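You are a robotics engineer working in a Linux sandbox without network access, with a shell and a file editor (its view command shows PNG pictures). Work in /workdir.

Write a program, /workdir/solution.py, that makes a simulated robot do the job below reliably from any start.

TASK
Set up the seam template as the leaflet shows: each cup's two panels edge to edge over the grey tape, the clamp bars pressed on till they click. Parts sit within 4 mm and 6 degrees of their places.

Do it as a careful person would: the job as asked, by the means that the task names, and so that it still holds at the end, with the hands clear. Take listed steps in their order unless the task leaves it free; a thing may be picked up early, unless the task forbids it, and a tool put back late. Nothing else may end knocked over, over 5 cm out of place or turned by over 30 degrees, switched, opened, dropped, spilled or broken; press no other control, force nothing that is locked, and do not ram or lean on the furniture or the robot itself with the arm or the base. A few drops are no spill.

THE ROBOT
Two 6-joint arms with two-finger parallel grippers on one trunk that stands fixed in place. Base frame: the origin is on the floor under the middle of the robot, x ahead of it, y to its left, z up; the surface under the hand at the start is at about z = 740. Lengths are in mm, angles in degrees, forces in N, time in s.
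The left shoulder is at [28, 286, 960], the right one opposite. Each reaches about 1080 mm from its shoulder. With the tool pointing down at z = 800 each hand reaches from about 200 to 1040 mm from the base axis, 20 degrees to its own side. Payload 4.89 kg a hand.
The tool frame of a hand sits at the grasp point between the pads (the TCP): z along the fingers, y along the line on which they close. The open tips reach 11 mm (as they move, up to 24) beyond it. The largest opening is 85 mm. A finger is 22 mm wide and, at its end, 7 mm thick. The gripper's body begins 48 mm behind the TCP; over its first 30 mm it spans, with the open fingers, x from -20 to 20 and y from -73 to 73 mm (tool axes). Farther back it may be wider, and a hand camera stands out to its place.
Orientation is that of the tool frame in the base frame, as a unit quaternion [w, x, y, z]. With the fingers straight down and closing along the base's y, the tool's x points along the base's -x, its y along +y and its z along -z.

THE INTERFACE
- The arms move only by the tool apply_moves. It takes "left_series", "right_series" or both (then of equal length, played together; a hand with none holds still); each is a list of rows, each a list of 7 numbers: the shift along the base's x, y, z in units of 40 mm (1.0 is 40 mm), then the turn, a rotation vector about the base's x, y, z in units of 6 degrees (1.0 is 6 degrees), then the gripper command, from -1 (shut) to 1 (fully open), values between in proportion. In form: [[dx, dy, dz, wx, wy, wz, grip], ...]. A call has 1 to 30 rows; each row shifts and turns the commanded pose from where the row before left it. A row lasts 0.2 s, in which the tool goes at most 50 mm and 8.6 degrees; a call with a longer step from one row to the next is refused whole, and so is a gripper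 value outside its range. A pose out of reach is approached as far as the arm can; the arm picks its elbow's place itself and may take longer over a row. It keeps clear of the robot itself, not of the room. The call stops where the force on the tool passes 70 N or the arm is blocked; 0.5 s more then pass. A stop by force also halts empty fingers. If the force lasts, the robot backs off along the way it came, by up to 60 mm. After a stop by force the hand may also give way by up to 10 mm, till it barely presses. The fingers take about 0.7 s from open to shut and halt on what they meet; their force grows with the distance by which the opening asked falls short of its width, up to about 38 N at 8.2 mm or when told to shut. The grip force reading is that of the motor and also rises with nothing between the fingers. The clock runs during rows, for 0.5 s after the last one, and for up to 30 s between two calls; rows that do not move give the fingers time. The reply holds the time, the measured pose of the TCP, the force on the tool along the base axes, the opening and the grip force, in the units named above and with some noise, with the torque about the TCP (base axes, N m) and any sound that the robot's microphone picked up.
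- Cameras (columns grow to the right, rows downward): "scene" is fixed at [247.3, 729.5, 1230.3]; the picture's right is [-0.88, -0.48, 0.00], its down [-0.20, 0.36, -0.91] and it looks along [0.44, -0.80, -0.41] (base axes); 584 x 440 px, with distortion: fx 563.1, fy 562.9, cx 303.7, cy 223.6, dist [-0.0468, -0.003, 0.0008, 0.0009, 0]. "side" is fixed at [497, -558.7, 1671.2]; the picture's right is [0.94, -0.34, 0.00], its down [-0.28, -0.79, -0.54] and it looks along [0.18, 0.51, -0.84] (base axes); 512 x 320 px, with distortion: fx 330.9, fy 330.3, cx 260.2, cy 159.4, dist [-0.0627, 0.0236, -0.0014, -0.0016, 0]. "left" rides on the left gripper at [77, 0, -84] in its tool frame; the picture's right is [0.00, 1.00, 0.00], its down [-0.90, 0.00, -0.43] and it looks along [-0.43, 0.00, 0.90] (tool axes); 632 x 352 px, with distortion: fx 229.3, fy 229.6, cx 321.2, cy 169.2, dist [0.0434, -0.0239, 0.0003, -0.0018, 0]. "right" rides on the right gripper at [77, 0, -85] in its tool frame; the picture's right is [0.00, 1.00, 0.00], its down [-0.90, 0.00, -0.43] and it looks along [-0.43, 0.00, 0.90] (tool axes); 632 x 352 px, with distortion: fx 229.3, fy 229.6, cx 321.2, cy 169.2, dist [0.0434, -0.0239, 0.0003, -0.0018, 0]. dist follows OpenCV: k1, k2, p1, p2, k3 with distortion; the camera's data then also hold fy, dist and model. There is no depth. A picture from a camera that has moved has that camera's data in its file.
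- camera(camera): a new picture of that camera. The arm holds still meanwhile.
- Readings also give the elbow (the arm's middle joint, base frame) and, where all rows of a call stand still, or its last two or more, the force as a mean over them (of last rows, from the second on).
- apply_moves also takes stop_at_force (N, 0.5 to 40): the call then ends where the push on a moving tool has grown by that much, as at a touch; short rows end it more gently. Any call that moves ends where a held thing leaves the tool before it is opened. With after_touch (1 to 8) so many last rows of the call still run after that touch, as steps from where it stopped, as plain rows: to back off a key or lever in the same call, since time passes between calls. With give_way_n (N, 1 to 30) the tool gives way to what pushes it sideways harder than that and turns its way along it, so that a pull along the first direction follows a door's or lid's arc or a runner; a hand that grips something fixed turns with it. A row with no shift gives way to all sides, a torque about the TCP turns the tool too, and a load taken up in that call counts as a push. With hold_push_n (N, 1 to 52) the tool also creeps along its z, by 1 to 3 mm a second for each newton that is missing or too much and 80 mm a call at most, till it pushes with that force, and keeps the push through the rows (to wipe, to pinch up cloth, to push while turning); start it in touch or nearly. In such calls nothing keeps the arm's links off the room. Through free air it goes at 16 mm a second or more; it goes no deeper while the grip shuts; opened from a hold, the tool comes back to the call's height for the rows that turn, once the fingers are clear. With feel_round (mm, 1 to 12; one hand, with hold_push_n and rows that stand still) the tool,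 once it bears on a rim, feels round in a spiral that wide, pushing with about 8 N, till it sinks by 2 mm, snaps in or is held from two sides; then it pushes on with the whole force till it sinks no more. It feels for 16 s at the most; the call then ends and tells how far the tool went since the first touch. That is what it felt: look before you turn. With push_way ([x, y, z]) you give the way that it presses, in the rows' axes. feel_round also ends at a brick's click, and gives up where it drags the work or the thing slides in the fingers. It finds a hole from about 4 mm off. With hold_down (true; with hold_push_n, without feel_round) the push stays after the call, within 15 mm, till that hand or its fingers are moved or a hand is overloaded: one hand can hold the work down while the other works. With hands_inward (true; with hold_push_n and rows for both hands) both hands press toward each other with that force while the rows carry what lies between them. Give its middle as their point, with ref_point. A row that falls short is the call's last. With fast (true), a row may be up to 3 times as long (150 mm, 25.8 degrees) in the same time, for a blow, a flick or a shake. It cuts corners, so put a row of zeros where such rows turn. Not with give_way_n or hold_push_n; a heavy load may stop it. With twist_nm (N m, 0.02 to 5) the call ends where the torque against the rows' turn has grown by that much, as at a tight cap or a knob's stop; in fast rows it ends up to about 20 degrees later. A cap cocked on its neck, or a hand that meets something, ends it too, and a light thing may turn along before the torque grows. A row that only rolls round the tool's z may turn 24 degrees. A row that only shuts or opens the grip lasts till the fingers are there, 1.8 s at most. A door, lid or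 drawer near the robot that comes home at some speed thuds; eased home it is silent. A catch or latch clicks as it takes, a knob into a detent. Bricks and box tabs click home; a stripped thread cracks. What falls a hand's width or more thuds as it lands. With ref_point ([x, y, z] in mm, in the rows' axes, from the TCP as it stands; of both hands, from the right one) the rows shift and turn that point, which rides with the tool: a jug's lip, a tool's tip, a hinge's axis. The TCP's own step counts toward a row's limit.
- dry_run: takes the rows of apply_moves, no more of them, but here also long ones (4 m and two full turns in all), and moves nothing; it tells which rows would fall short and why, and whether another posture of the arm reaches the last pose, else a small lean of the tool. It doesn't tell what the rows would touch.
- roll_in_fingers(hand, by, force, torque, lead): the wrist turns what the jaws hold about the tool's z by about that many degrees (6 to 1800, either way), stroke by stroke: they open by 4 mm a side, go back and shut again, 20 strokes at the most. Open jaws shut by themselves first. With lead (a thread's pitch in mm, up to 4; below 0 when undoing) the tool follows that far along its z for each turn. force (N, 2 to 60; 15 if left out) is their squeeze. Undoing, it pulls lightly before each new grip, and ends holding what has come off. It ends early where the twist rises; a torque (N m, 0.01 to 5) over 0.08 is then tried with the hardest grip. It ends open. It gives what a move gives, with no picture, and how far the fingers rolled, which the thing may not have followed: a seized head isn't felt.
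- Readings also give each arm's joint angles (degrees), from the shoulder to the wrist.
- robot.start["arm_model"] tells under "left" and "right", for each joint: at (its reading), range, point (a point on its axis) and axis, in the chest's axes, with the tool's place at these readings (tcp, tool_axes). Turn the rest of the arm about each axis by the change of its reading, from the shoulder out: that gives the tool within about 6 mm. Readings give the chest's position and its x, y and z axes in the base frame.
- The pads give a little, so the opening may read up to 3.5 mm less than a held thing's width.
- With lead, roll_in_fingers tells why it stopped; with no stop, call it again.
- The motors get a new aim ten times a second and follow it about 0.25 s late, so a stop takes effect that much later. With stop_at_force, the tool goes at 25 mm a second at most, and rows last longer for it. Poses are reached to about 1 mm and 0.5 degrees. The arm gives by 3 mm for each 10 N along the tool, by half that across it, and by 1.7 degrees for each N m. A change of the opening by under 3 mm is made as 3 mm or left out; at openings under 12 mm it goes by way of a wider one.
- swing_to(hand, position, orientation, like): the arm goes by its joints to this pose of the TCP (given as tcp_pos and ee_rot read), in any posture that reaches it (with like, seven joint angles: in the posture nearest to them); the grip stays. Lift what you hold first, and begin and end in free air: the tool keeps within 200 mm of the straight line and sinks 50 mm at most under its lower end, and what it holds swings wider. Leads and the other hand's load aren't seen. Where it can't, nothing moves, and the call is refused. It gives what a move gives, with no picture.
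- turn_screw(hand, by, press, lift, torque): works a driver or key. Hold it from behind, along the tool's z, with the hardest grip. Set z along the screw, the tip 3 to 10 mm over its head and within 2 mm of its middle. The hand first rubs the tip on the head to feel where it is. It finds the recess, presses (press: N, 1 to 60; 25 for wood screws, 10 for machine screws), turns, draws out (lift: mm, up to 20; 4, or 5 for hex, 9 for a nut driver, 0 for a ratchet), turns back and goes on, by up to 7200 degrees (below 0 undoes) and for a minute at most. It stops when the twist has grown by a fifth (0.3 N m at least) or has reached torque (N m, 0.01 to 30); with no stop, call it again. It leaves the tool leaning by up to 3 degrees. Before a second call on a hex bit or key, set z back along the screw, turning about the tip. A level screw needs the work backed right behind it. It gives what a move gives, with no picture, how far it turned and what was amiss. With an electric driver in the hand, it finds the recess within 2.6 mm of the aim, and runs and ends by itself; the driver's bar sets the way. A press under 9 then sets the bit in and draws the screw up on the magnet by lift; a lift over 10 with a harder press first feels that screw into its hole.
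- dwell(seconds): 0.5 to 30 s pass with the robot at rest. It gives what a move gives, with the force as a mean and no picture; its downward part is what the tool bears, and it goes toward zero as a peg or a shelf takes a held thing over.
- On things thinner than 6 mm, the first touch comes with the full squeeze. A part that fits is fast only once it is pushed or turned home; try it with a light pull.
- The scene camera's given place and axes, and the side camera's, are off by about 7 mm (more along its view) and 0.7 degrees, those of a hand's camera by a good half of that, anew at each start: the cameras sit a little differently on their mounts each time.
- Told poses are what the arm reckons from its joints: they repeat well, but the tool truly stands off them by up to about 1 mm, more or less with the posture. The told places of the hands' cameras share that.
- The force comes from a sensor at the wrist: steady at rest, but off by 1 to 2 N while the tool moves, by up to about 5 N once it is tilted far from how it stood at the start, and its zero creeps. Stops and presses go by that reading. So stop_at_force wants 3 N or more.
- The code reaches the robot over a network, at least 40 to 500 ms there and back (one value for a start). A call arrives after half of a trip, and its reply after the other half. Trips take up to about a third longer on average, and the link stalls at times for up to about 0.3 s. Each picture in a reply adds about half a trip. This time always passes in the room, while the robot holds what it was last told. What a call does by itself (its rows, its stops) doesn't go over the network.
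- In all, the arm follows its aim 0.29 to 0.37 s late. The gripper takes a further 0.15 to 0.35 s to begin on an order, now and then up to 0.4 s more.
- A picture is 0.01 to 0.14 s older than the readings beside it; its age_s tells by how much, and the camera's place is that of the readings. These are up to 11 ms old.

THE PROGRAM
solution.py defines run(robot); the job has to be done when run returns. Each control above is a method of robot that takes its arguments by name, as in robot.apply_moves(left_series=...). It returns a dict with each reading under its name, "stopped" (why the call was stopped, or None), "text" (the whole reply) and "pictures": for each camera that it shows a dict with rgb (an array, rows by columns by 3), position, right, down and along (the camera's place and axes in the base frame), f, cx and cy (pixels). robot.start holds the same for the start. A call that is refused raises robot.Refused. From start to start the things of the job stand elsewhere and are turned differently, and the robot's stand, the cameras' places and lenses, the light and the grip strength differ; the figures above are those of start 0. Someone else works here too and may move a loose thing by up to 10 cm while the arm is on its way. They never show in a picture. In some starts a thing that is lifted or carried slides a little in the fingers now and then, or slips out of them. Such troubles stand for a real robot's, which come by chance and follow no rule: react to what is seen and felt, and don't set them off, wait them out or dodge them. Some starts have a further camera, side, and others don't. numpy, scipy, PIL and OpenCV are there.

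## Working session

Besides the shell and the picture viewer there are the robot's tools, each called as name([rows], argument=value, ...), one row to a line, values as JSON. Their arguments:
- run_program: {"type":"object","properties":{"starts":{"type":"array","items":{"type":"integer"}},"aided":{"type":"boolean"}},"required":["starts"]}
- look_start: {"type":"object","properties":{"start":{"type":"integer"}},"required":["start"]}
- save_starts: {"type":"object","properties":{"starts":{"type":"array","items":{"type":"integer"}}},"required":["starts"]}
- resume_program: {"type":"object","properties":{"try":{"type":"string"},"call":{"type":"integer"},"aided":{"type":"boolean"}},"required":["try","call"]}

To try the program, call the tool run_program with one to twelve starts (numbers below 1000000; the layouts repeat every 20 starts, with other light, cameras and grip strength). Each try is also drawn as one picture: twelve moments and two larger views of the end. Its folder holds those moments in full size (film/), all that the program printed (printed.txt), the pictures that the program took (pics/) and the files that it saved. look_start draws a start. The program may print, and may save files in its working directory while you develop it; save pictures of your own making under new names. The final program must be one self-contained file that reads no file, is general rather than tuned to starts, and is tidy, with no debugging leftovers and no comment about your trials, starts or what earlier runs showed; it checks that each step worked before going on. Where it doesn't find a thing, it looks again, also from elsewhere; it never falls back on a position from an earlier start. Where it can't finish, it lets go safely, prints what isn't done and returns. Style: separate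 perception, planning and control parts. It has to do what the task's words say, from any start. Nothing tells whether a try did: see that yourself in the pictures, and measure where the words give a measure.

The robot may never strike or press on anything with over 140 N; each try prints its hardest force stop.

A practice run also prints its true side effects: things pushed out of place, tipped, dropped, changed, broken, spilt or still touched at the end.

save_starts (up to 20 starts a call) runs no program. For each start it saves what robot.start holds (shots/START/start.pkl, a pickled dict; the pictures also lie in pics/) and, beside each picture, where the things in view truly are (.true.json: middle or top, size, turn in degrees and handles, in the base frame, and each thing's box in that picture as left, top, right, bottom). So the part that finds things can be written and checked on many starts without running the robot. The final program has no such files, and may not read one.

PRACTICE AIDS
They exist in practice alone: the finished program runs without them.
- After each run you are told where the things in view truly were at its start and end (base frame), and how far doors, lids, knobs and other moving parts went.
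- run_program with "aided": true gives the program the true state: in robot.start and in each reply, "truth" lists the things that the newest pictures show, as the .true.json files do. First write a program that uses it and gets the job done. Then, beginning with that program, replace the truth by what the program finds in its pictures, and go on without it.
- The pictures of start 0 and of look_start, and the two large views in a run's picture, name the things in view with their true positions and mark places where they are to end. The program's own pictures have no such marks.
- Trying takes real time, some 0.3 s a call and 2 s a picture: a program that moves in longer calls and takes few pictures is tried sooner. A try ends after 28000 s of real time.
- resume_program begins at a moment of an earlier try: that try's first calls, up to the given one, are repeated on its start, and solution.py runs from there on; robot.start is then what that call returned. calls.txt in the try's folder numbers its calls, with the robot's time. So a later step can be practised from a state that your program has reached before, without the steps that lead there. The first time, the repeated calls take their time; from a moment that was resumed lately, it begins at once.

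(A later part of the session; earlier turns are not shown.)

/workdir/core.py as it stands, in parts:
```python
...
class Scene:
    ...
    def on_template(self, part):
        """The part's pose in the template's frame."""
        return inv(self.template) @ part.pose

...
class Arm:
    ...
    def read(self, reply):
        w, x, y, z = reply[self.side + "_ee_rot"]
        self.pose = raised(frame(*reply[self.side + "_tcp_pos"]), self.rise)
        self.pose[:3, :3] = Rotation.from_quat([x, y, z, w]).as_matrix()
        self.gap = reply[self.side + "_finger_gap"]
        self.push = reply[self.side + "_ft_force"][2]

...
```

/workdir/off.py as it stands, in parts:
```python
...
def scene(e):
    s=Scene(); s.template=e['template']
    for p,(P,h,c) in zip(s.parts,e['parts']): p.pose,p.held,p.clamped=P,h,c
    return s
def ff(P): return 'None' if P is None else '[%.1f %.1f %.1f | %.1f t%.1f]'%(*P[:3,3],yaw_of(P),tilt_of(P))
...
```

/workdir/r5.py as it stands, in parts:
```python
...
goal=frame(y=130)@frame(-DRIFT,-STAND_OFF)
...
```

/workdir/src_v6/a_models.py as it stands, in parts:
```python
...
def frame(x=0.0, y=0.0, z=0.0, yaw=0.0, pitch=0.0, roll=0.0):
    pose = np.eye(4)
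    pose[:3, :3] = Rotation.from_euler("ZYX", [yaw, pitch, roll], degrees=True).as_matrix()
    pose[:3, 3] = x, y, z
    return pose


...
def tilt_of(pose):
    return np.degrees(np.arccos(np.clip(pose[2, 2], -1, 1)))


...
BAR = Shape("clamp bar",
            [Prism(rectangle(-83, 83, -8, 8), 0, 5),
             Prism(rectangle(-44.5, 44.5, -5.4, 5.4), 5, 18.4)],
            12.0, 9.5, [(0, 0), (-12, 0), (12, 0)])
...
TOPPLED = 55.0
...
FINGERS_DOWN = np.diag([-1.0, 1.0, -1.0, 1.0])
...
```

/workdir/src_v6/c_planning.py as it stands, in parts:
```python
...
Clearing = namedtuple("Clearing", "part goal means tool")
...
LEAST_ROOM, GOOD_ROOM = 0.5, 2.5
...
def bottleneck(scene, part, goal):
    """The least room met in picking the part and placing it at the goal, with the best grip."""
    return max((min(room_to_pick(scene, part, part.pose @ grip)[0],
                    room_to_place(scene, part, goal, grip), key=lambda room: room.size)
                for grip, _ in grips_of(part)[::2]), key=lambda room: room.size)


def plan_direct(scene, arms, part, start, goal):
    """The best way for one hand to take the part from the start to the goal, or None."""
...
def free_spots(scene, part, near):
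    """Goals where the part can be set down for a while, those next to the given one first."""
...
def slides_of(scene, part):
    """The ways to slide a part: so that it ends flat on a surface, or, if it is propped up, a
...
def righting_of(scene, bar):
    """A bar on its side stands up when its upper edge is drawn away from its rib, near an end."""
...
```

```bash
cd /workdir && cat src/c_planning.py
```

```text
# ======================================================================================
# Planning
# ======================================================================================

# A grip is the tool's pose in the part's frame. Goals are poses in the template's frame.
Plan = namedtuple("Plan", "cost arm grip entry goal")

# A clearing takes a part to a goal by some means: "carry", or "push" or "drag" with the shut
# fingers, which then start at the tool's pose beside or on the part.
Clearing = namedtuple("Clearing", "part goal means tool")

# How the fingers come down round a part: by how much they are opened beyond its width, how far
# they stand off its middle, and how far short of the grip's depth they may be stopped.
Entry = namedtuple("Entry", "margin aside short")
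ENTRIES = [Entry(margin, aside, short) for short in (0.0, 1.8, 3.2)
           for margin, aside in ((16, 0), (10, 0), (6, 0), (10, 3.5), (10, -3.5))]

TOOL_LENGTH = 242.0
WRIST_REACH = (250.0, 905.0)
WRIST_TURN, WRIST_TILT = 120.0, 30.0
RELEASE_MARGIN = 5.0
PUSH_RUN_UP = 4.0

# The room that a grip has to offer changes with each setback: after two tight tries the part is
# freed first, and after that a grip is felt for even where there seems to be no room.
LEAST_ROOM, GOOD_ROOM = 0.5, 2.5
ROOMS_WANTED = (LEAST_ROOM, LEAST_ROOM, GOOD_ROOM, -3.0)

# The wide panel is laid a little over the seam's line and the slim one a finger's width off.
# Pushed to its place, the slim one then takes the wide one along, which shuts the seam. The
# shut fingers push flat on a slanted edge, so that the panel also drifts along the seam.
LEAD, STAND_OFF, DRIFT = 2.0, 15.0, 1.0
PUSHER = frame(8, -40, 1.8, -4.8) @ frame(0, 1 - FINGER_THICKNESS, tip_reach(0)) @ FINGERS_DOWN


def tool_over(place, height, yaw=0.0):
    """The tool pointing straight down at this height over a pose."""
    return frame(*place[:2, 3], place[2, 3] + height, yaw) @ FINGERS_DOWN


def heading_of(tool):
    return yaw_of(tool @ FINGERS_DOWN)


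def heading_along(pose):
    """The heading, turned as little as may be, at which the tool lines up with the pose."""
    return (yaw_of(pose) + 90) % 180 - 90


def reach_of(arm, tool):
    wrist = carry(tool, (0, 0, -TOOL_LENGTH))
    return norm(wrist[:2] - arm.base[:2])


def can_reach(arm, tool):
    return (WRIST_REACH[0] <= reach_of(arm, tool) <= WRIST_REACH[1]
            and abs(heading_of(tool)) <= WRIST_TURN and tilt_of(tool @ FINGERS_DOWN) <= WRIST_TILT)


def clear_height(scene):
    """The height from which on things may be moved about."""
    tops = [part.corners()[:, 2].max() for part in scene.others() if not part.held]
    return max([scene.template[2, 3] + PIN_HEIGHT + 5] + tops) + 7


def lookouts(scene, near=None):
    """Poses of the tool from which to look for things: round the given pose, then all over."""
    poses = []
    if near is not None:
        spot = frame(*near[:2, 3], scene.template[2, 3])
        poses += [tool_over(spot, 130), tool_over(frame(x=-70) @ spot, 170)]
    for y, x in product((0, 220, -220, 420, -420), (-170, -20, -300)):
        poses.append(tool_over(scene.template @ frame(x, y), 170))
    return poses


# ---- Carrying -------------------------------------------------------------------------


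def grips_of(part):
    """The grips on a part, each with its rank. After every second setback another comes first."""
    shape = part.shape
    height = shape.tip + tip_reach(shape.width)
    return [(frame(x, y, height, turn) @ FINGERS_DOWN, (i - part.setbacks // 2) % len(shape.grips))
            for i, (x, y) in enumerate(shape.grips) for turn in (0, 180)]


def room_wanted(part):
    return ROOMS_WANTED[part.setbacks % len(ROOMS_WANTED)]


def room_to_pick(scene, part, tool):
    """The room that the fingers have round the part with the first entry that leaves them
    enough (else with the best), and that entry. The tips sink as they close, so the open
    fingers are taken to reach that deep. A narrow or shallow entry counts as tight."""
    options = []
    for entry in ENTRIES:
        opening = part.shape.width + entry.margin
        play = min(entry.margin / 2 - abs(entry.aside), 8 - 2.3 * entry.short)
        depth = tip_reach(part.shape.width) - tip_reach(opening) - entry.short
        fingers = fingers_at(tool @ frame(y=entry.aside, z=depth), opening)
        room = scene.room_for(fingers[:4], part)
        options.append((room._replace(size=min(room.size, play)), entry))
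        if room.size >= max(play / 2, LEAST_ROOM):
            return options[-1]
    return max(options, key=lambda option: option[0].size)


def room_to_place(scene, part, goal, grip):
    pose = scene.template @ goal
    solids = fingers_at(pose @ grip, part.shape.width + RELEASE_MARGIN)[:4]
    if part.shape is BAR:
        return min(scene.room_for(solids, part), scene.room_for(part.solids(pose)[1:], part),
                   key=lambda room: room.size)
    return scene.room_for(solids + part.solids(pose), part)


def bottleneck(scene, part, goal):
    """The least room met in picking the part and placing it at the goal, with the best grip."""
    return max((min(room_to_pick(scene, part, part.pose @ grip)[0],
                    room_to_place(scene, part, goal, grip), key=lambda room: room.size)
                for grip, _ in grips_of(part)[::2]), key=lambda room: room.size)


def plan_direct(scene, arms, part, start, goal):
    """The best way for one hand to take the part from the start to the goal, or None."""
    goals = [goal, goal @ frame(yaw=180)] if part.shape is BAR else [goal]
    plans = []
    for (grip, rank), goal in product(grips_of(part), goals):
        pick, place = start @ grip, scene.template @ goal @ grip
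        able = [arm for arm in arms if can_reach(arm, pick) and can_reach(arm, place)]
        if not able:
            continue
        room, entry = room_to_pick(scene, part, pick)
        if (room.size < room_wanted(part)
                or room_to_place(scene, part, goal, grip).size < LEAST_ROOM):
            continue
        cost = (30 * rank + 100 * entry.short - 40 * min(room.size, 5)
                + 0.3 * norm(pick[:3, 3] - place[:3, 3])
                + 0.3 * (abs(heading_of(pick)) + abs(heading_of(place))))
        for arm in able:
            effort = (reach_of(arm, pick) + reach_of(arm, place)
                      + 0.1 * abs(heading_of(pick) - heading_of(arm.pose)))
            plans.append(Plan(cost + effort, arm, grip, entry, goal))
    return min(plans, key=lambda plan: plan.cost, default=None)


def free_spots(scene, part, near):
    """Goals where the part can be set down for a while, those next to the given one first."""
    spots = list(product(range(-205, 80, 15), range(-385, 386, 35), [BOARD.top], (90, -90, 0)))
    if part.shape is not BAR:
        spots += product([0], range(-130, 131, 13), [PLATE.top], (0, 90, -90))
    spots.sort(key=lambda spot: norm(spot[:2] - near[:2, 3]) + abs(spot[3]))
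    for spot in (frame(*numbers) for numbers in spots):
        on_board = BOARD.plan_distance(part.corners(spot)).max() < -5
        if on_board and scene.room_for(part.solids(scene.template @ spot), part).size > 14:
            yield spot


def plan_transfer(scene, arms, part, goal):
    """The next carry toward the goal: straight there, else to a spot from which that works."""
    plan = plan_direct(scene, arms, part, part.pose, goal)
    if plan is not None or bottleneck(scene, part, goal).size < room_wanted(part):
        return plan
    for spot in free_spots(scene, part, goal):
        plan = plan_direct(scene, arms, part, part.pose, spot)
        if plan and plan_direct(scene, arms, part, scene.template @ spot, goal):
            return plan
    return None


# ---- Clearing the way -----------------------------------------------------------------


def pusher_for(scene, part, shift):
    """The tool's pose behind the part (behind a bar's rib) from which the shut fingers can push
    it by this shift in the base frame, or None."""
    prism = part.shape.prisms[-1]
    ahead = frame(*part.middle(), np.degrees(np.arctan2(shift[1], shift[0])))
    points = carry(inv(ahead) @ part.pose, prism.points)
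    for turn, depth, width in ((0, FINGER_WIDTH / 2, FINGER_THICKNESS),
                               (90, FINGER_THICKNESS, FINGER_WIDTH / 2)):
        x, _, z = points[np.abs(points[:, 1]) < width].T
        height = z[x < x.min() + 3].min() + 0.35 * (prism.top - prism.bottom)
        tip = ahead @ frame(x.min() - depth - PUSH_RUN_UP, 0, height, turn)
        tool = tool_over(tip, tip_reach(0), heading_along(tip))
        fingers = [solid for share in (0, 0.5, 1)
                   for solid in fingers_at(frame(*share * shift) @ tool, 0)[:4]]
        if scene.room_for(fingers, part).size > 1.5:
            return tool
    return None


def dragger_at(part, spot):
    return tool_over(frame(*spot), tip_reach(0), heading_along(part.pose))


def slides_of(scene, part):
    """The ways to slide a part: so that it ends flat on a surface, or, if it is propped up, a
    little way along its slope. A bar goes lengthwise only, so that it can't tip over. A push is
    surer than a drag, which takes only a panel along, and a propped one not far."""
    start = scene.on_template(part)
    if part.shape is BAR:
        ways = product((25, 50, 75, 100), (yaw_of(start), yaw_of(start) + 180))
    else:
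        ways = product((8, STAND_OFF, 25, 40, 60, 90, 120), (-90, 90, 180, 0, -135, 135, -45, 45))

    def room_at(pose):
        return scene.room_for(part.solids(scene.template @ pose), part).size

    propped = tilt_of(start) > 3
    least = min(room_at(start) - (3.0 if propped else 1.0), 1.0)
    for distance, heading in ways:
        way = carry(frame(yaw=heading), (distance, 0, 0))
        goal = frame(*way[:2], max(0.0, -way @ start[:3, 2] / start[2, 2])) @ start
        if (any(np.cos(np.radians(heading - stuck)) > 0.9 for stuck in part.stuck)
                or min(room_at(goal), room_at((start + goal) / 2)) <= least):
            continue
        shift = scene.template[:3, :3] @ way
        level, beyond = (scene.surface_under(part.middle() + share * shift) for share in (1, 1.25))
        if level == beyond and room_at(levelled(goal, level)) > max(least, -1.0):
            goal = levelled(goal, level)
        elif not propped or distance > 25:
            continue
        pusher = pusher_for(scene, part, shift)
        if pusher is not None:
            yield Clearing(part, goal, "push", pusher)
        elif part.shape is not BAR and (distance <= STAND_OFF or not propped):
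            yield Clearing(part, goal, "drag", dragger_at(part, part.top()))


def righting_of(scene, bar):
    """A bar on its side stands up when its upper edge is drawn away from its rib, near an end."""
    edge = np.copysign(8, bar.pose[2, 1])
    spots = sorted((carry(bar.pose, (x, edge, 2)) for x in (-66, 66)), key=lambda spot: spot[2])
    away = -bar.pose[:3, 2] * (1, 1, 0)
    goal = levelled(frame(*12 * away / norm(away)) @ bar.pose, bar.corners()[:, 2].min())
    return Clearing(bar, inv(scene.template) @ goal, "drag",
                    dragger_at(bar, spots[len(bar.stuck) % 2]))


def plan_clearing(scene, arms, part, goal):
    """The least slide of the part, or slide or carry of what hems it in, that gets it past that;
    else the one that helps the most, or None."""
    present, culprit = bottleneck(scene, part, goal)
    movable = [thing for thing in (part, culprit) if thing is not None and not thing.clamped]
    for thing in movable:
        if thing.shape is BAR and tilt_of(thing.pose) > TOPPLED:
            return righting_of(scene, thing)
    options = [option for thing in movable for option in slides_of(scene, thing)]
    if culprit in movable:
        options += [Clearing(culprit, spot, "carry", None)
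                    for spot in islice(free_spots(scene, culprit, scene.on_template(culprit)), 12)
                    if plan_direct(scene, arms, culprit, culprit.pose, spot)]

    def effort(option):
        distance = round(norm(option.goal[:2, 3] - scene.on_template(option.part)[:2, 3]))
        return {"push": distance, "drag": 1.5 * distance, "carry": 45}[option.means]

    helpful = []
    for option in sorted(options, key=effort):
        kept, option.part.pose = option.part.pose, scene.template @ option.goal
        room = bottleneck(scene, part, goal)
        option.part.pose = kept
        if room.size >= GOOD_ROOM:
            return option
        if room.size > present + 1 or room.culprit not in (culprit, None):
            helpful.append((room.size, option))
    return max(helpful, key=lambda rated: rated[0], default=(None, None))[1]


# ---- Judging the work -----------------------------------------------------------------


def offset_in_cup(scene, panel):
    """How a panel lies on its cup: along the seam, across it, turned; inf if not flat on it."""
    if panel.pose is not None:
        pose = frame(y=-CUPS[panel.colour]) @ scene.on_template(panel)
        if abs(pose[2, 3]) < 2.5 and tilt_of(pose) < 2.5:
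            return np.r_[(panel.middle(pose) - panel.middle(np.eye(4)))[:2], yaw_of(pose)]
    return np.full(3, np.inf)


def lies_within(scene, panel, along, across, turn):
    """Whether a panel lies within these bounds, allowing for its drift in the push to come."""
    x, y, yaw = offset_in_cup(scene, panel)
    return (across[0] <= y <= across[1] and abs(yaw) <= turn
            and abs(x - DRIFT * y / STAND_OFF) <= along)


def misplacement(scene, colour):
    """How far a cup's pair is from lying edge to edge in its place, as a share of what is
    allowed."""
    wide, slim = scene.pairs[colour]
    offsets = np.array([offset_in_cup(scene, wide), offset_in_cup(scene, slim)])
    if np.isinf(offsets).any():
        return np.inf
    gap = (inv(slim.pose) @ wide.pose)[1, 3]
    return max(norm(offsets[:, :2], axis=1).max() / ALLOWED_SHIFT,
               np.abs(offsets[:, 2]).max() / ALLOWED_TURN, gap / ALLOWED_SEAM, -gap / ALLOWED_SHIFT)


def loose_on_cup(scene, colour):
    """The panels of this colour that lie about their cup with no bar on them."""
    cup = scene.template @ frame(y=CUPS[colour])
    return [panel for panel in scene.pairs[colour] if panel.pose is not None and not panel.clamped
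            and norm(panel.pose[:2, 3] - cup[:2, 3]) < 40]


def is_settled(scene, colour):
    """Whether a close look has shown this cup's pair lying well."""
    good = 1 if scene.pairs[colour][0].clamped else AIM
    return (misplacement(scene, colour) <= good
            and all(panel.checked for panel in loose_on_cup(scene, colour)))


def is_astray(scene, bar):
    """Whether a loose bar lies over the plate, or may have fallen onto it."""
    if bar.pose is None:
        return bar.dropped
    places = carry(bar.pose, BAR.prisms[0].points)
    return not bar.clamped and scene.is_over(PLATE, places, -10.0).any()


def bar_on(scene, seat):
    """The bar that is clamped on this seat, or None."""
    return next((bar for bar in scene.bars
                 if bar.clamped and norm(scene.on_template(bar)[:3, 3] - seat[:3, 3]) < 10), None)
```

```bash
cd /workdir && cat src/e_job.py
```

```text
# ======================================================================================
# The job
# ======================================================================================

PARKING = (520.0, 420.0, 960.0)
LOOK_HEIGHT = 45.0
TRIES, MOST_MISHAPS = 20, 40


class Job:
    def __init__(self, robot):
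        self.robot = robot
        self.arms = [Arm(robot, "left"), Arm(robot, "right")]
        self.active = self.arms[0]
        self.scene = Scene()
        self.tries, self.pushes, self.mishaps = Counter(), Counter(), 0

    # ---- Getting about ----------------------------------------------------------------

    def park(self, arm):
        x, y, z = PARKING
        place = frame(x, arm.sign * y, z) @ FINGERS_DOWN
        if not is_near(arm.pose, place, 20, 5):
            arm.travel(place, min(arm.lowest(arm.pose) + 80, z - 60), FULL_OPENING)

    def go(self, arm, tool, opening=None):
        """Take this hand over the pose, with the other one out of its way."""
        for other in self.arms:
            if other is not arm:
                self.park(other)
        self.active = arm
        known = self.scene.template is not None
        arm.travel(tool, clear_height(self.scene) if known else TABLE_HEIGHT + 100, opening)

    def arm_for(self, *tools):
        """The arm for these poses: the one at work if it reaches them, else the nearest."""
        if all(can_reach(self.active, tool) for tool in tools):
            return self.active
        return min(self.arms, key=lambda arm: max(reach_of(arm, tool) for tool in tools))

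    # ---- Looking ----------------------------------------------------------------------

    def look(self, arm):
        """Take a picture and learn from it, first of what the hand holds."""
        view, part = arm.view(), arm.part
        if part is not None:
            part.pose = view.tool @ arm.hold
            pose = self.scene.locate_held(view, part)
            if pose is None:
                raise Mishap(f"the {part} isn't seen in the fingers")
            part.pose, arm.hold = pose, inv(view.tool) @ pose
            arm.camera.centre_on(part.shape, arm.hold)
        self.scene.update(view)
        return view

    def find(self, part):
        """Look from one place after another till the part is found."""
        for tool in lookouts(self.scene, part.last_pose):
            if part.pose is not None:
                return
            arm = self.arm_for(tool)
            if can_reach(arm, tool):
                self.go(arm, tool, FULL_OPENING)
                self.look(arm)
        if part.pose is None:
            raise Mishap(f"the {part} is nowhere to be seen")

    def measure(self, arm, view, part):
        """Measure a part in the view from over it; from a second side too if it was dropped or
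        doesn't seem to lie flat on the likeliest surface."""
        scene = self.scene
        fit = scene.locate([view], part, part.pose)
        if fit.support < GOOD_FIT:
            part.lose()
            if not scene.search(view, part):
                return
            fit = scene.locate([view], part, part.pose)
        aloft = abs(fit.pose[2, 3] - scene.levels_for(part, fit.pose)[0])
        if part.dropped or aloft > 0.5 or tilt_of(fit.pose) > 0.2:
            here = arm.pose
            arm.move(raised(here @ frame(y=-45 * arm.sign), 30), TRAVEL)
            both = scene.locate([view, arm.view()], part, fit.pose)
            fit = both if both.support >= GOOD_FIT - 0.1 else fit
            arm.move(here, TRAVEL)
        part.pose, part.checked = fit.pose, True
        if part.shape is BAR and tilt_of(fit.pose) <= TOPPLED:
            part.pose = unrolled(fit.pose, BAR.tip + 2)

    def examine(self, part, plan=None):
        """Hover over the part, as for the plan's grip if there is one, and measure it."""
        if plan is None:
            tool = tool_over(frame(*part.top()), LOOK_HEIGHT + 20, heading_along(part.pose))
            arm, opening = self.arm_for(tool), FULL_OPENING
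        else:
            tool = part.pose @ plan.grip @ frame(z=-LOOK_HEIGHT)
            arm, opening = plan.arm, part.shape.width + plan.entry.margin
        part.checked = False
        self.go(arm, tool, opening)
        view = self.look(arm)
        if part.pose is not None:
            self.measure(arm, view, part)

    def inspect(self, colour):
        """Look straight down on a cup and measure the panels that lie loose on it."""
        scene = self.scene
        tool = tool_over(scene.template @ frame(y=CUPS[colour]), 65, yaw_of(scene.template))
        arm = self.arm_for(tool)
        self.go(arm, tool, FULL_OPENING)
        view = self.look(arm)
        for panel in loose_on_cup(scene, colour):
            self.measure(arm, view, panel)
        return view

    # ---- Getting ready ----------------------------------------------------------------

    def first_views(self):
        if self.scene.template is None:
            for arm in self.arms:
                yield View(self.robot.start["pictures"][arm.side], arm.camera, arm.gap, arm.rise)
        for x, y, arm in product((600, 750, 450), (60, 300), self.arms):
            self.go(arm, frame(x, arm.sign * y, TABLE_HEIGHT + 240) @ FINGERS_DOWN)
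            yield arm.view()

    def find_template(self):
        for view in self.first_views():
            fit = search_template(view, PLATE_HEIGHT)
            if fit.support >= GOOD_FIT and fit.count >= 3 * FEWEST_MARKS:
                self.scene.template = levelled(fit.pose, fit.pose[2, 3])
                return
        raise Mishap("the template is nowhere to be seen")

    def calibrate(self, arm):
        """Find how the hand's camera really sits, from views of the template and a touch of it.
        The same views show where the parts on this side lie."""
        scene, side = self.scene, arm.sign
        views, fits = [], []
        for x, y, height, yaw in ((-170, 150, 190, 0), (-20, 250, 150, 0), (0, 100, 80, 70),
                                  (0, 100, 80, -70), (0, 100, 70, 0)):
            self.go(arm, tool_over(scene.template @ frame(x, side * y), height, yaw), FULL_OPENING)
            views.append(arm.view())
            fit = refind_template(views[-1], scene.template, [], ANYHOW)
            if fit is not None:
                fits.append(fit)
        if len(fits) < 3:
            raise Mishap(f"the {arm.side} camera doesn't make out the template")
        arm.camera.white = plate_colour(fits)
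        bare = max((frame(y=side * y) for y in (100, 65, 35)),
                   key=lambda spot: is_bare(fits[-1], spot))
        height = arm.feel_height(tool_over(fits[-1].pose @ bare, tip_reach(0) + 14), 30)
        correction, template, error = fit_mount(fits, height)
        if error > 1.0:
            raise Mishap(f"the {arm.side} camera's views of the template disagree")
        arm.camera.correction = correction
        arm.correct_heights(PLATE_HEIGHT - height)
        scene.template = levelled(template, PLATE_HEIGHT)
        for view in views:
            scene.update(View(view.picture, arm.camera, view.gap, arm.rise))

    def get_ready(self):
        """Find the template and calibrate both cameras, starting afresh after a mishap."""
        waiting = list(self.arms)
        for tries_left in (2, 1, 0):
            try:
                self.find_template()
                while waiting:
                    self.calibrate(waiting[0])
                    waiting.pop(0)
                return
            except Mishap as mishap:
                if not tries_left:
                    raise
                print(f"Trying again: {mishap}.")

    # ---- Moving parts -----------------------------------------------------------------

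    def approach(self, part, goal, may_clear):
        """Hover over the part till a close look bears out the plan for it. After a setback, what
        lies next to it is measured anew."""
        self.find(part)
        for other in self.scene.neighbours(part):
            if part.setbacks and other.pose is not None and not other.checked:
                self.examine(other)
        for _ in range(6):
            self.find(part)
            expected = part.pose
            plan = plan_transfer(self.scene, self.arms, part, goal)
            if plan is None:
                self.clear_way(part, goal, may_clear)
                continue
            self.examine(part, plan)
            if part.checked and is_near(part.pose, expected, 10, 8):
                final = plan_transfer(self.scene, self.arms, part, goal)
                if final and final.arm is plan.arm and is_near(final.grip, plan.grip, 30, 1):
                    return final
        raise Mishap(f"the {part} can't be got at")

    def clear_way(self, part, goal, may_clear):
        """Look closely at what seems to hem the part in; if it does, slide or carry it aside."""
        scene = self.scene
        for thing in (part, bottleneck(scene, part, goal).culprit):
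            if thing is not None and not thing.checked and not thing.clamped:
                return self.examine(thing)
        clearing = plan_clearing(scene, self.arms, part, goal) if may_clear else None
        if clearing is None:
            part.checked, part.stuck = False, []
            raise Mishap(f"there is no way to take the {part} to its place")
        if clearing.means == "carry":
            self.set_down(self.fetch(clearing.part, clearing.goal, may_clear=False))
        else:
            self.slide(*clearing)

    def slide(self, part, goal, means, start):
        """Slide a part toward the goal. It counts as stuck that way unless it is seen to go."""
        before, end = part.middle(), self.scene.template @ goal
        shift = (part.middle(end) - before)[:2]
        arm = self.arm_for(start, frame(*shift) @ start)
        self.go(arm, start, 0.0)
        part.checked = False
        part.stuck.append(np.degrees(np.arctan2(shift[1], shift[0])) - yaw_of(self.scene.template))
        if means == "push":
            arm.shove(start, frame(*shift * (1 + PUSH_RUN_UP / norm(shift))) @ start)
        else:
            arm.drag(start, shift)
        part.pose = end
        self.examine(part)
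        if part.pose is not None and (part.middle() - before)[:2] @ shift > 0.4 * shift @ shift:
            part.stuck.pop()

    def fetch(self, part, goal, may_clear=True):
        """Pick the part up and carry it on toward the goal. Give the plan that was followed."""
        try:
            plan = self.approach(part, goal, may_clear)
            plan.arm.grasp(part, plan.grip, plan.entry)
            plan.arm.lift(clear_height(self.scene))
            self.line_up(plan)
        except Mishap:
            part.setbacks += 1
            raise
        return plan

    def target(self, plan):
        """The tool's pose that puts the held part at the plan's goal."""
        return self.scene.template @ plan.goal @ inv(plan.arm.hold)

    def line_up(self, plan):
        """Hover over the goal till a look shows the held part right over it."""
        arm = plan.arm
        for _ in range(3):
            expected = self.target(plan)
            self.go(arm, expected)
            self.look(arm)
            if is_near(self.target(plan), expected, 6, 5):
                break
        else:
            raise Mishap(f"the {arm.part} doesn't stay over its place")
        room = room_to_place(self.scene, arm.part, plan.goal, plan.grip)
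        if room.size < LEAST_ROOM - 2:
            raise Mishap(f"something is in the way of the {arm.part}")
        self.go(arm, self.target(plan))

    def set_down(self, plan):
        arm, part = plan.arm, plan.arm.part
        if arm.lower(self.target(plan), 3.0) > 4.0:
            raise Mishap(f"the {part} met something over its place")
        arm.release()
        part.pose = self.scene.template @ plan.goal

    def let_go(self, arm):
        """Put back what the hand still holds, and open it."""
        try:
            if arm.part is not None:
                arm.ease_off()
                arm.lift(clear_height(self.scene))
                self.go(arm, arm.origin)
                arm.lower(arm.origin, 10.0)
        except Mishap as mishap:
            print(f"While letting go: {mishap}.")
        arm.release()

    def recover(self):
        """After a mishap: let go, get clear and look at what has happened."""
        arm = self.active
        self.scene.doubt()
        self.let_go(arm)
        place = frame(*arm.pose[:2, 3], self.scene.template[2, 3])
        self.go(arm, tool_over(place, 110, heading_of(arm.pose)), FULL_OPENING)
        self.look(arm)

    # ---- The steps of the leaflet -----------------------------------------------------

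    def push_seam_shut(self, colour):
        """Push the slim panel against the wide one, and both to their place."""
        scene = self.scene
        wide, slim = scene.pairs[colour]
        across = max(0.3, offset_in_cup(scene, wide)[1] + 1.0) + 0.5 * self.pushes[colour]
        joined = scene.template @ frame(y=CUPS[colour] + across)
        start, end = slim.pose @ frame(y=-5) @ PUSHER, joined @ PUSHER
        arm = self.arm_for(start, end)
        self.pushes[colour] += 1
        wide.checked = slim.checked = False
        self.go(arm, start, 0.0)
        arm.shove(start, end)
        for panel in loose_on_cup(scene, colour):
            panel.pose = joined

    def lay_pair(self, colour):
        """Take the next step toward this cup's pair lying edge to edge, and see how it went."""
        scene, cup = self.scene, frame(y=CUPS[colour])
        wide, slim = scene.pairs[colour]
        for panel in (wide, slim):
            if panel.pose is None:
                return self.find(panel)
        if not all(panel.checked for panel in loose_on_cup(scene, colour)):
            return self.inspect(colour)
        if not (wide.clamped or lies_within(scene, wide, 2.2, (-LEAD - 1.8, 1.5), 3.0)):
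            self.set_down(self.fetch(wide, cup @ frame(y=-LEAD)))
            self.pushes[colour] = 0
        elif not (slim.clamped or lies_within(scene, slim, 2.2, (-STAND_OFF - 8, 2.0), 7.0)):
            self.set_down(self.fetch(slim, cup @ frame(-DRIFT, -STAND_OFF)))
        else:
            self.push_seam_shut(colour)
        if not all(panel.checked for panel in loose_on_cup(scene, colour)):
            self.inspect(colour)

    def put_away(self, bar):
        """Take a stray bar off the plate."""
        scene = self.scene
        self.find(bar)
        if is_astray(scene, bar):
            scene.doubt()
            spot = next(free_spots(scene, bar, scene.on_template(bar)), None)
            if spot is None:
                raise Mishap("there is no room to put a stray bar down")
            self.set_down(self.fetch(bar, spot))

    def choose_bar(self, seat):
        loose = [bar for bar in self.scene.bars if not bar.clamped]
        if all(bar.pose is None for bar in loose):
            self.find(loose[0])
        plans = {bar: plan_direct(self.scene, self.arms, bar, bar.pose, seat)
                 for bar in loose if bar.pose is not None}
        return min(plans, key=lambda bar: (bar.setbacks // 2, plans[bar] is None,
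                                           plans[bar].cost if plans[bar] else bar.setbacks))

    def clamp(self, colour, seat):
        """Take a bar to the seat's two pins and press it on."""
        bar = self.choose_bar(seat)
        plan = self.fetch(bar, seat)
        arm = plan.arm
        if norm(plan.goal[:3, 3] - seat[:3, 3]) > 1:
            return self.set_down(plan)
        arm.heard = ""
        for tries_left in (2, 1, 0):
            if misplacement(self.scene, colour) > 1:
                raise Mishap(f"the {colour} panels have moved")
            if arm.thread(self.target(plan)):
                break
            if not tries_left:
                raise Mishap("the bar's holes don't find the pins")
            self.line_up(plan)
        if not arm.press():
            raise Mishap("the bar doesn't click")
        arm.heard = ""
        arm.release(10.0)
        bar.pose = self.scene.template @ plan.goal
        if "pop" in arm.heard:
            raise Mishap("the bar has sprung loose")
        bar.clamped = True
        self.scene.pairs[colour][0 if seat[1, 3] > CUPS[colour] else 1].clamped = True

    def next_step(self):
        """The leaflet's first step that isn't done and still has tries left, or None. What has
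        been dropped comes before all else, as it may lie on other parts."""
        scene = self.scene
        colours = sorted(CUPS, key=lambda cup: not any(part.dropped for part in scene.pairs[cup]))
        steps = [(bar, partial(self.put_away, bar)) for bar in scene.bars if is_astray(scene, bar)]
        steps += [(colour, partial(self.lay_pair, colour))
                  for colour in colours if not is_settled(scene, colour)]
        steps += [(number, partial(self.clamp, colour, seat))
                  for number, (colour, seat) in enumerate(SEATS)
                  if misplacement(scene, colour) <= 1 and bar_on(scene, seat) is None]
        for name, step in steps:
            if self.tries[name] < TRIES:
                self.tries[name] += 1
                return step
        return None

    def work(self):
        step = self.next_step()
        while step is not None:
            try:
                step()
                step = self.next_step()
            except Mishap as mishap:
                self.mishaps += 1
                if self.mishaps > MOST_MISHAPS:
                    raise
                print(f"Trying again: {mishap}.")
                step = self.recover

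    def review(self):
        """See that each cup's bars are still on their pins."""
        scene = self.scene
        for colour in reversed(CUPS):
            view = self.inspect(colour)
            for bar in (bar_on(scene, seat) for cup, seat in SEATS if cup == colour):
                if bar is not None and not scene.bears_out(view, bar):
                    bar.lose()

    def withdraw(self):
        for arm in sorted(self.arms, key=lambda arm: arm is not self.active):
            if arm.part is not None:
                self.let_go(arm)
            self.park(arm)

    def unfinished(self):
        scene = self.scene
        if scene.template is None:
            return ["everything"]
        return ([f"laying the {cup} panels" for cup in CUPS if misplacement(scene, cup) > 1]
                + [f"a bar on the {cup} cup" for cup, seat in SEATS if not bar_on(scene, seat)])


def run(robot):
    job = Job(robot)
    for stages in ((job.get_ready, job.work, job.review, job.work), (job.withdraw,)):
        try:
            for stage in stages:
                stage()
        except Exception as trouble:
            print(f"Giving up: {trouble}.")
    left = job.unfinished()
    print("Not done: " + ", ".join(left) + "." if left else "The template is set up.")
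```

```bash
cd /workdir && cat src/d_control.py; cat r5.py; sed -n 1,60p src/a_models.py
```

```text
# ======================================================================================
# Control
# ======================================================================================

# Paces are in mm a row.
TRAVEL, CARRY, RISE, APPROACH, SLIDE, CREEP = 45.0, 25.0, 12.0, 5.0, 1.5, 1.0
TOUCH, BUMP, DRAG_PUSH = 3.5, 6.0, 5.0
PRESSES = (22.0, 32.0, 40.0)
ARM_STIFFNESS = 1.9
PANEL_SQUEEZE = 5.0
THREADED = 4.3
STILL = np.zeros(6)


class Mishap(Exception):
    """A step did not work out."""


def numbers_of(tool):
    upright = Rotation.from_matrix((tool @ FINGERS_DOWN)[:3, :3])
    return np.r_[tool[:3, 3], upright.as_euler("ZYX", degrees=True)]


class Arm:
    """One arm with its gripper and camera. While it holds a part, `hold` is that part's pose in
    the tool's frame and `origin` the tool's pose where it took it. `rise` corrects the heights
    that it tells."""

    def __init__(self, robot, side):
        self.robot, self.side = robot, side
        self.sign = 1 if side == "left" else -1
        start = robot.start
        self.base = np.add(start["chest position"], start["arm_model"][side]["point"][0])
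        self.rise = 0.0
        self.read(start)
        self.camera = Camera(start["pictures"][side], self.pose)
        self.opening = FULL_OPENING
        self.heard = ""
        self.part = self.hold = self.origin = self.held_gap = None

    def read(self, reply):
        w, x, y, z = reply[self.side + "_ee_rot"]
        self.pose = raised(frame(*reply[self.side + "_tcp_pos"]), self.rise)
        self.pose[:3, :3] = Rotation.from_quat([x, y, z, w]).as_matrix()
        self.gap = reply[self.side + "_finger_gap"]
        self.push = reply[self.side + "_ft_force"][2]

    def view(self):
        picture = self.robot.camera(camera=self.side)["pictures"][self.side]
        return View(picture, self.camera, self.gap, self.rise)

    def correct_heights(self, by):
        self.rise += by
        self.pose = raised(self.pose, by)

    def play(self, steps, **options):
        """Run steps (shift, rotation vector) and give the reason if they were stopped."""
        grip = 2 * self.opening / FULL_OPENING - 1
        rows = [[float(value) for value in (*step[:3] / 40, *step[3:] / 6, grip)] for step in steps]
        for first in range(0, len(rows), 30):
            options[self.side + "_series"] = rows[first:first + 30]
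            try:
                reply = self.robot.apply_moves(**options)
            except self.robot.Refused as refusal:
                raise Mishap(f"a move of the {self.side} arm was refused: {refusal}")
            self.read(reply)
            self.heard += str(reply.get("heard", ""))
            if self.part is not None:
                self.follow_part()
            if reply["stopped"]:
                return reply["stopped"]
        return None

    def follow_part(self):
        part = self.part
        part.pose = self.pose @ self.hold
        if self.gap < self.held_gap - 3:
            self.part, part.dropped = None, True
            part.lose()
            raise Mishap(f"the {part} has left the fingers")

    def move(self, target, pace, guard=None):
        """Go straight to the pose. With a guard, tell whether a touch ended the move."""
        start, end = numbers_of(self.pose), numbers_of(target)
        count = int(max(norm(end[:3] - start[:3]) / pace, norm(end[3:] - start[3:]) / 7)) + 1
        shares = np.linspace(0, 1, count + 1)
        if pace > APPROACH:
            shares = np.r_[0, shares[1] / 3, shares[1:-1], 1 - shares[1] / 3, 1]
        poses = [frame(*(start + share * (end - start))) for share in shares]
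        steps = [np.r_[b[:3, 3] - a[:3, 3], turn_between(a, b)] for a, b in zip(poses, poses[1:])]
        stop = self.play(steps + [STILL], **({"stop_at_force": guard} if guard else {}))
        if stop and not (guard and "force" in stop):
            raise Mishap(stop)
        return bool(stop)

    def settle(self, target, tolerance):
        """Correct what the arm's friction has left of the way to the pose."""
        for _ in range(2):
            if norm(self.pose[:2, 3] - target[:2, 3]) > tolerance:
                self.move(target, APPROACH)

    def set_opening(self, opening):
        self.opening = opening
        self.play([STILL] * 3)

    def lowest(self, tool):
        """The height of the lowest point of the fingers and what they hold, at this pose."""
        solids = fingers_at(tool, min(self.gap, self.opening))[:2]
        if self.part is not None:
            solids = solids + self.part.solids(tool @ self.hold)
        return corners_of(solids)[:, 2].min()

    def above(self, tool, height):
        return raised(tool, max(0.0, height - self.lowest(tool)))

    def travel(self, target, height, opening=None):
        """Go to the pose, or as near over it as keeps everything above this height."""
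        if self.lowest(self.pose) < height - 2:
            self.move(self.above(self.pose, height), RISE)
        if opening is not None:
            self.opening = opening
        self.move(self.above(target, height), TRAVEL if self.part is None else CARRY)

    def lower(self, target, beyond):
        """Come down along the tool to the pose, and at most so far beyond it. Tell how far short
        of the pose something was touched (-inf if nothing was)."""
        close = target @ frame(z=-4)
        touched = self.move(close, APPROACH, BUMP)
        if not touched:
            self.settle(close, 0.9)
            touched = self.move(target @ frame(z=beyond), CREEP, TOUCH)
        return (inv(self.pose) @ target)[2, 3] if touched else -np.inf

    def feel_height(self, tool, depth):
        """The height of what the shut fingers meet, going down from this pose."""
        self.opening = 0.0
        self.move(tool, TRAVEL)
        if not self.move(raised(tool, -depth), SLIDE, TOUCH):
            raise Mishap("the fingers met nothing")
        height = self.pose[2, 3] - tip_reach(0)
        self.move(tool, RISE)
        return height

    def grasp(self, part, grip, entry):
        """Come down from over the part and close on it."""
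        tool, width = part.pose @ grip @ frame(y=entry.aside), part.shape.width
        self.opening = width + entry.margin
        self.move(tool @ frame(z=-35), CARRY)
        above_grip = self.lower(tool, 0.0) + tip_reach(width) - tip_reach(self.gap)
        if above_grip > 5.5:
            raise Mishap(f"the fingers met something on the way to the {part}")
        self.set_opening(0.0 if part.shape is BAR else width - PANEL_SQUEEZE)
        if abs(self.gap - width) > 2.5:
            raise Mishap(f"the fingers did not close on the {part}")
        self.part, self.origin, self.held_gap, part.held = part, self.pose, self.gap, True
        x, _, z = (inv(self.pose) @ tool)[:3, 3]
        self.hold, part.dropped, part.stuck = frame(x=x, z=z) @ inv(grip), False, []

    def lift(self, height):
        """Raise the held part. A first stop may come from a load going off the fingers."""
        if all(self.move(self.above(self.pose, height), APPROACH, BUMP) for _ in range(2)):
            raise Mishap(f"the {self.part} is caught")

    def release(self, margin=RELEASE_MARGIN):
        if self.part is not None:
            self.part.held = self.part.checked = False
        self.part = self.hold = None
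        self.set_opening(min(self.gap + margin, FULL_OPENING))

    def thread(self, seated):
        """Lower the held bar over the pins, feeling round for them if it lands on their tops.
        Tell whether it has got down to where it needs pressing."""
        over = raised(seated, PIN_HEIGHT - PIN_SHOULDER + 2)
        if not self.move(over, APPROACH, BUMP):
            self.settle(over, 0.5)
            self.move(raised(self.pose, seated[2, 3] - self.pose[2, 3] - 4), CREEP, BUMP)
        if THREADED < self.pose[2, 3] - seated[2, 3] < PIN_HEIGHT - PIN_SHOULDER + 3:
            self.play([STILL] * 2, hold_push_n=9, feel_round=3)
        return self.pose[2, 3] - seated[2, 3] <= THREADED

    def has_clicked(self):
        """Whether a fastening was heard to take hold, and not to come undone since."""
        return max(map(self.heard.rfind, ("snap", "click"))) > self.heard.rfind("pop")

    def press(self):
        """Press the held bar down, harder each time, till it clicks. Tell whether it is fast."""
        for force in PRESSES:
            if self.has_clicked():
                return True
            if not self.move(raised(self.pose, -force / ARM_STIFFNESS - 6), SLIDE, force):
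                self.ease_off()
        return self.has_clicked() or self.move(raised(self.pose, 8), CREEP, 3.0)

    def ease_off(self):
        for _ in range(3):
            if self.push > TOUCH:
                self.play([np.array([0, 0, self.push / ARM_STIFFNESS / 4, 0, 0, 0])] * 4)

    def shove(self, start, end):
        """Bring the shut fingers down at the start, slide them to the end and back off."""
        if self.lower(start, 0.0) > 1.0:
            raise Mishap("the fingers met something on the way down to push")
        blocked = self.move(end, SLIDE, BUMP)
        self.move(self.pose @ inv(end) @ start, APPROACH)
        if blocked:
            raise Mishap("the push was blocked")

    def drag(self, start, shift):
        """Set the shut fingers on a part at the start and slide it along under a light push."""
        self.lower(start, 10.0)
        count = int(norm(shift) / SLIDE) + 1
        steps = [STILL] * 3 + [np.r_[shift / count, 0, 0, 0, 0]] * count + [STILL]
        self.play(steps, hold_push_n=DRAG_PUSH, stop_at_force=2 * BUMP)


from off import *
L=load('032_start87'); ns=[n for n in L if 85<n<135]
e=next(L[n] for n in sorted(L) if L[n]['parts'][1][0] is not None and abs(L[n]['parts'][1][0][2,3]-748)<1 and n>105)
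print(e['n'],e['base']); s=scene(e); p=s.parts[1]; print(ff(s.on_template(p)))
goal=frame(y=130)@frame(-DRIFT,-STAND_OFF)
for g,r in grips_of(p)[::2]: print('pick',room_to_pick(s,p,p.pose@g),'place',room_to_place(s,p,goal,g).size)
print('now',bottleneck(s,p,goal).size, 'room at', s.room_for(p.solids(),p).size)
for o in slides_of(s,p):
    k=p.pose; p.pose=s.template@o.goal; print(o.means,ff(o.goal),round(bottleneck(s,p,goal).size,1)); p.pose=k
v=view(e); cv2.imwrite('tmp/a.png',cv2.resize(v.picture['rgb'][:,:,::-1],None,fx=1.5,fy=1.5))
"""Set up the seam template: lay each cup's two panels edge to edge, then clamp them.

The parts are, in this order: geometry, the shapes of the things, perception (hand cameras),
planning, control and the job itself. Lengths are in mm, angles in degrees, forces in N.
A pose is a 4 x 4 matrix in the base frame.
"""
from collections import Counter, namedtuple
from functools import lru_cache, partial
from itertools import compress, islice, product

import cv2
import numpy as np
from numpy.linalg import inv, norm
from scipy.ndimage import gaussian_filter1d
from scipy.spatial.transform import Rotation

# ======================================================================================
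# Geometry
# ======================================================================================


def frame(x=0.0, y=0.0, z=0.0, yaw=0.0, pitch=0.0, roll=0.0):
    pose = np.eye(4)
    pose[:3, :3] = Rotation.from_euler("ZYX", [yaw, pitch, roll], degrees=True).as_matrix()
    pose[:3, 3] = x, y, z
    return pose


def small_move(step):
    """The pose for a shift (first three numbers) and a rotation vector (last three)."""
    pose = np.eye(4)
    pose[:3, :3] = cv2.Rodrigues(np.radians(step[3:6]))[0]
    pose[:3, 3] = step[:3]
    return pose


def carry(pose, points):
    return np.asarray(points, float) @ pose[:3, :3].T + pose[:3, 3]


def raised(pose, height):
    return frame(z=height) @ pose


def levelled(pose, height):
    return frame(pose[0, 3], pose[1, 3], height, yaw_of(pose))


def unrolled(pose, height):
    """The pose turned about a line along its x, at this height in it, till its y lies level."""
    roll = np.degrees(np.arctan2(pose[2, 1], pose[2, 2]))
    return pose @ frame(z=height, roll=-roll) @ frame(z=-height)


def yaw_of(pose):
    return np.degrees(np.arctan2(pose[1, 0], pose[0, 0]))


def tilt_of(pose):
    return np.degrees(np.arccos(np.clip(pose[2, 2], -1, 1)))
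```

```bash
cd /workdir && cp -r src src_v7 && python - <<'EOF'
p='src/c_planning.py'
s=open(p).read()
a=s.index('def plan_clearing(')
b=s.index('# ---- Judging the work')
new='''@contextmanager
def supposing(scene, clearing):
    """The scene as it would be after this clearing."""
    part = clearing.part
    kept, part.pose = part.pose, scene.template @ clearing.goal
    try:
        yield
    finally:
        part.pose = kept


def clearings_of(scene, arms, movable, culprit):
    """The slides of these things and the carries of the culprit, the least first."""
    options = [option for thing in movable for option in slides_of(scene, thing)]
    if culprit in movable:
        options += [Clearing(culprit, spot, "carry", None)
                    for spot in islice(free_spots(scene, culprit, scene.on_template(culprit)), 12)
                    if plan_direct(scene, arms, culprit, culprit.pose, spot)]

    def effort(option):
        distance = round(norm(option.goal[:2, 3] - scene.on_template(option.part)[:2, 3]))
        return {"push": distance, "drag": 1.5 * distance, "carry": 45}[option.means]

    return sorted(options, key=effort)


def plan_clearing(scene, arms, part, goal):
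    """The least slide of the part, or slide or carry of what hems it in, that gets it past that;
    else the one that helps the most, else one after which a second slide frees it, or None."""
    present, culprit = bottleneck(scene, part, goal)
    movable = [thing for thing in (part, culprit) if thing is not None and not thing.clamped]
    for thing in movable:
        if thing.shape is BAR and tilt_of(thing.pose) > TOPPLED:
            return righting_of(scene, thing)

    def room_after(option):
        with supposing(scene, option):
            return bottleneck(scene, part, goal)

    options, helpful = clearings_of(scene, arms, movable, culprit), []
    for option in options:
        room = room_after(option)
        if room.size >= GOOD_ROOM:
            return option
        if room.size > present + 1 or room.culprit not in (culprit, None):
            helpful.append((room.size, option))
    if helpful:
        return max(helpful, key=lambda rated: rated[0])[1]
    for option in options:
        with supposing(scene, option):
            if any(room_after(second).size >= GOOD_ROOM for second in slides_of(scene, part)):
                return option
    return None


'''
open(p,'w').write(s[:a]+new+s[b:])
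p='src/a_models.py'
s=open(p).read()
s=s.replace("from functools import lru_cache, partial\n","from contextlib import contextmanager\nfrom functools import lru_cache, partial\n")
open(p,'w').write(s)
EOF
./build.sh && cat off.py && cat >> r5.py <<'EOF'
import time
class A: pass
arms=[]
for sg in (1,-1):
    a=A(); a.base=np.array([28,286*sg,960.]); a.pose=frame(600,200*sg,900)@FINGERS_DOWN; arms.append(a)
t=time.time(); c=plan_clearing(s,arms,p,goal); print(time.time()-t, c and (c.means, ff(c.goal)))
if c:
    p.pose=s.template@c.goal
    c=plan_clearing(s,arms,p,goal); print(time.time()-t, c and (c.means, ff(c.goal)))
EOF
python r5.py
```

```text
1948 core.py
import importlib,json,pickle,glob,sys
from core import *
import core
np.set_printoptions(precision=2,suppress=True,linewidth=200)
def load(run):
    d=glob.glob(f'runs/{run:03d}_*')[0] if isinstance(run,int) else 'runs/'+run; out={}
    fs=sorted((f[:-4] for f in glob.glob(d+'/pics/*.png') if '/000_' not in f),key=lambda f:int(f.split('/')[-1].split('_')[0]))
    for e,f in zip(pickle.load(open(d+'/log.pkl','rb')),fs):
        assert f.endswith(e['side']); e['base']=f
        if e['n']>0: out[e['n']]=e
    return out
def view(e,cam=None):
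    p=json.load(open(e['base']+'.json')); p['rgb']=cv2.imread(e['base']+'.png')[:,:,::-1].copy()
    c=Camera.__new__(Camera); vars(c).update(cam or e['cam']); return View(p,c,e['gap'],e.get('rise',0))
def scene(e):
    s=Scene(); s.template=e['template']
    for p,(P,h,c) in zip(s.parts,e['parts']): p.pose,p.held,p.clamped=P,h,c
    return s
def ff(P): return 'None' if P is None else '[%.1f %.1f %.1f | %.1f t%.1f]'%(*P[:3,3],yaw_of(P),tilt_of(P))
def crop(v,part,pose,fit=None,Z=4,pad=10):
    im=cv2.resize((np.clip(v.rgb,0,1.2)**.7*220).astype(np.uint8)[:,:,::-1],None,fx=Z,fy=Z,interpolation=cv2.INTER_CUBIC)
    pts=silhouette(part.shape.prisms,carry(inv(pose),v.pose[:3,3]))[0]; px=v.project(carry(pose,pts))
    for q in px: cv2.circle(im,tuple(np.int32((q+.5)*Z)),1,(0,255,0),-1)
    if fit is not None:
        for q in fit.edges[0].pixels: cv2.circle(im,tuple(np.int32((q+.5)*Z)),2,(0,0,255),-1)
    a=np.maximum(np.int32((px.min(0)-pad)*Z),0); b=np.int32((px.max(0)+pad)*Z)
    return im[a[1]:b[1],a[0]:b[0]]
def save(ims,name='tmp/a.png',nc=99):
    rows=[]
    for k in range(0,len(ims),nc):
        r=ims[k:k+nc]; H=max(i.shape[0] for i in r); rows.append(np.hstack([np.pad(i,((0,H-i.shape[0]),(0,4),(0,0))) for i in r]))
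    W=max(r.shape[1] for r in rows); cv2.imwrite(name,np.vstack([np.pad(r,((0,4),(0,W-r.shape[1]),(0,0))) for r in rows]))
def tposes(e,shape):
    out=[]
    for t in e['truth']:
        if t['name'].split()[0]==shape.name.split()[0]:
            o=shape.prisms[0].outline; c=(o.min(0)+o.max(0))/2
            out.append(frame(*t['centre'][:2],t['foot_top_z'][0],t['yaw']+90)@frame(-c[0],-c[1]))
    return out
106 runs/032_start87/pics/132_right
[4.6 -203.5 -8.0 | 3.4 t0.0]
pick (Room(size=np.float64(-2.031587003315444), culprit=None), Entry(margin=10, aside=-3.5, short=1.8)) place 1.808964577379676
pick (Room(size=np.float64(-3.7890311081834227), culprit=None), Entry(margin=10, aside=-3.5, short=3.2)) place 1.742353938672899
pick (Room(size=np.float64(-1.8032881393957467), culprit=<core.Part object at 0x7f9ca28bc3b0>), Entry(margin=10, aside=-3.5, short=1.8)) place 1.5755798380735442
now -1.8032881393957467 room at 4.710895606961117
drag [4.6 -211.5 -8.0 | 3.4 t0.0] -1.8
push [-3.4 -203.5 -8.0 | 3.4 t0.0] -1.8
push [12.6 -203.5 -8.0 | 3.4 t0.0] -1.8
drag [-1.1 -209.2 -8.0 | 3.4 t0.0] -1.8
drag [10.2 -209.2 -8.0 | 3.4 t0.0] -1.8
push [-10.4 -203.5 -8.0 | 3.4 t0.0] -2.0
push [19.6 -203.5 -8.0 | 3.4 t0.0] -2.6
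drag [-6.0 -214.1 -8.0 | 3.4 t0.0] -1.8
drag [15.2 -214.1 -8.0 | 3.4 t0.0] -1.8
push [-20.4 -203.5 -8.0 | 3.4 t0.0] -2.4
push [29.6 -203.5 -8.0 | 3.4 t0.0] -2.4
push [-35.4 -203.5 -8.0 | 3.4 t0.0] -1.8
push [44.6 -203.5 -8.0 | 3.4 t0.0] -2.2
push [-55.4 -203.5 -8.0 | 3.4 t0.0] -2.4
push [64.6 -203.5 -8.0 | 3.4 t0.0] -1.9
18.1594500541687 None
```

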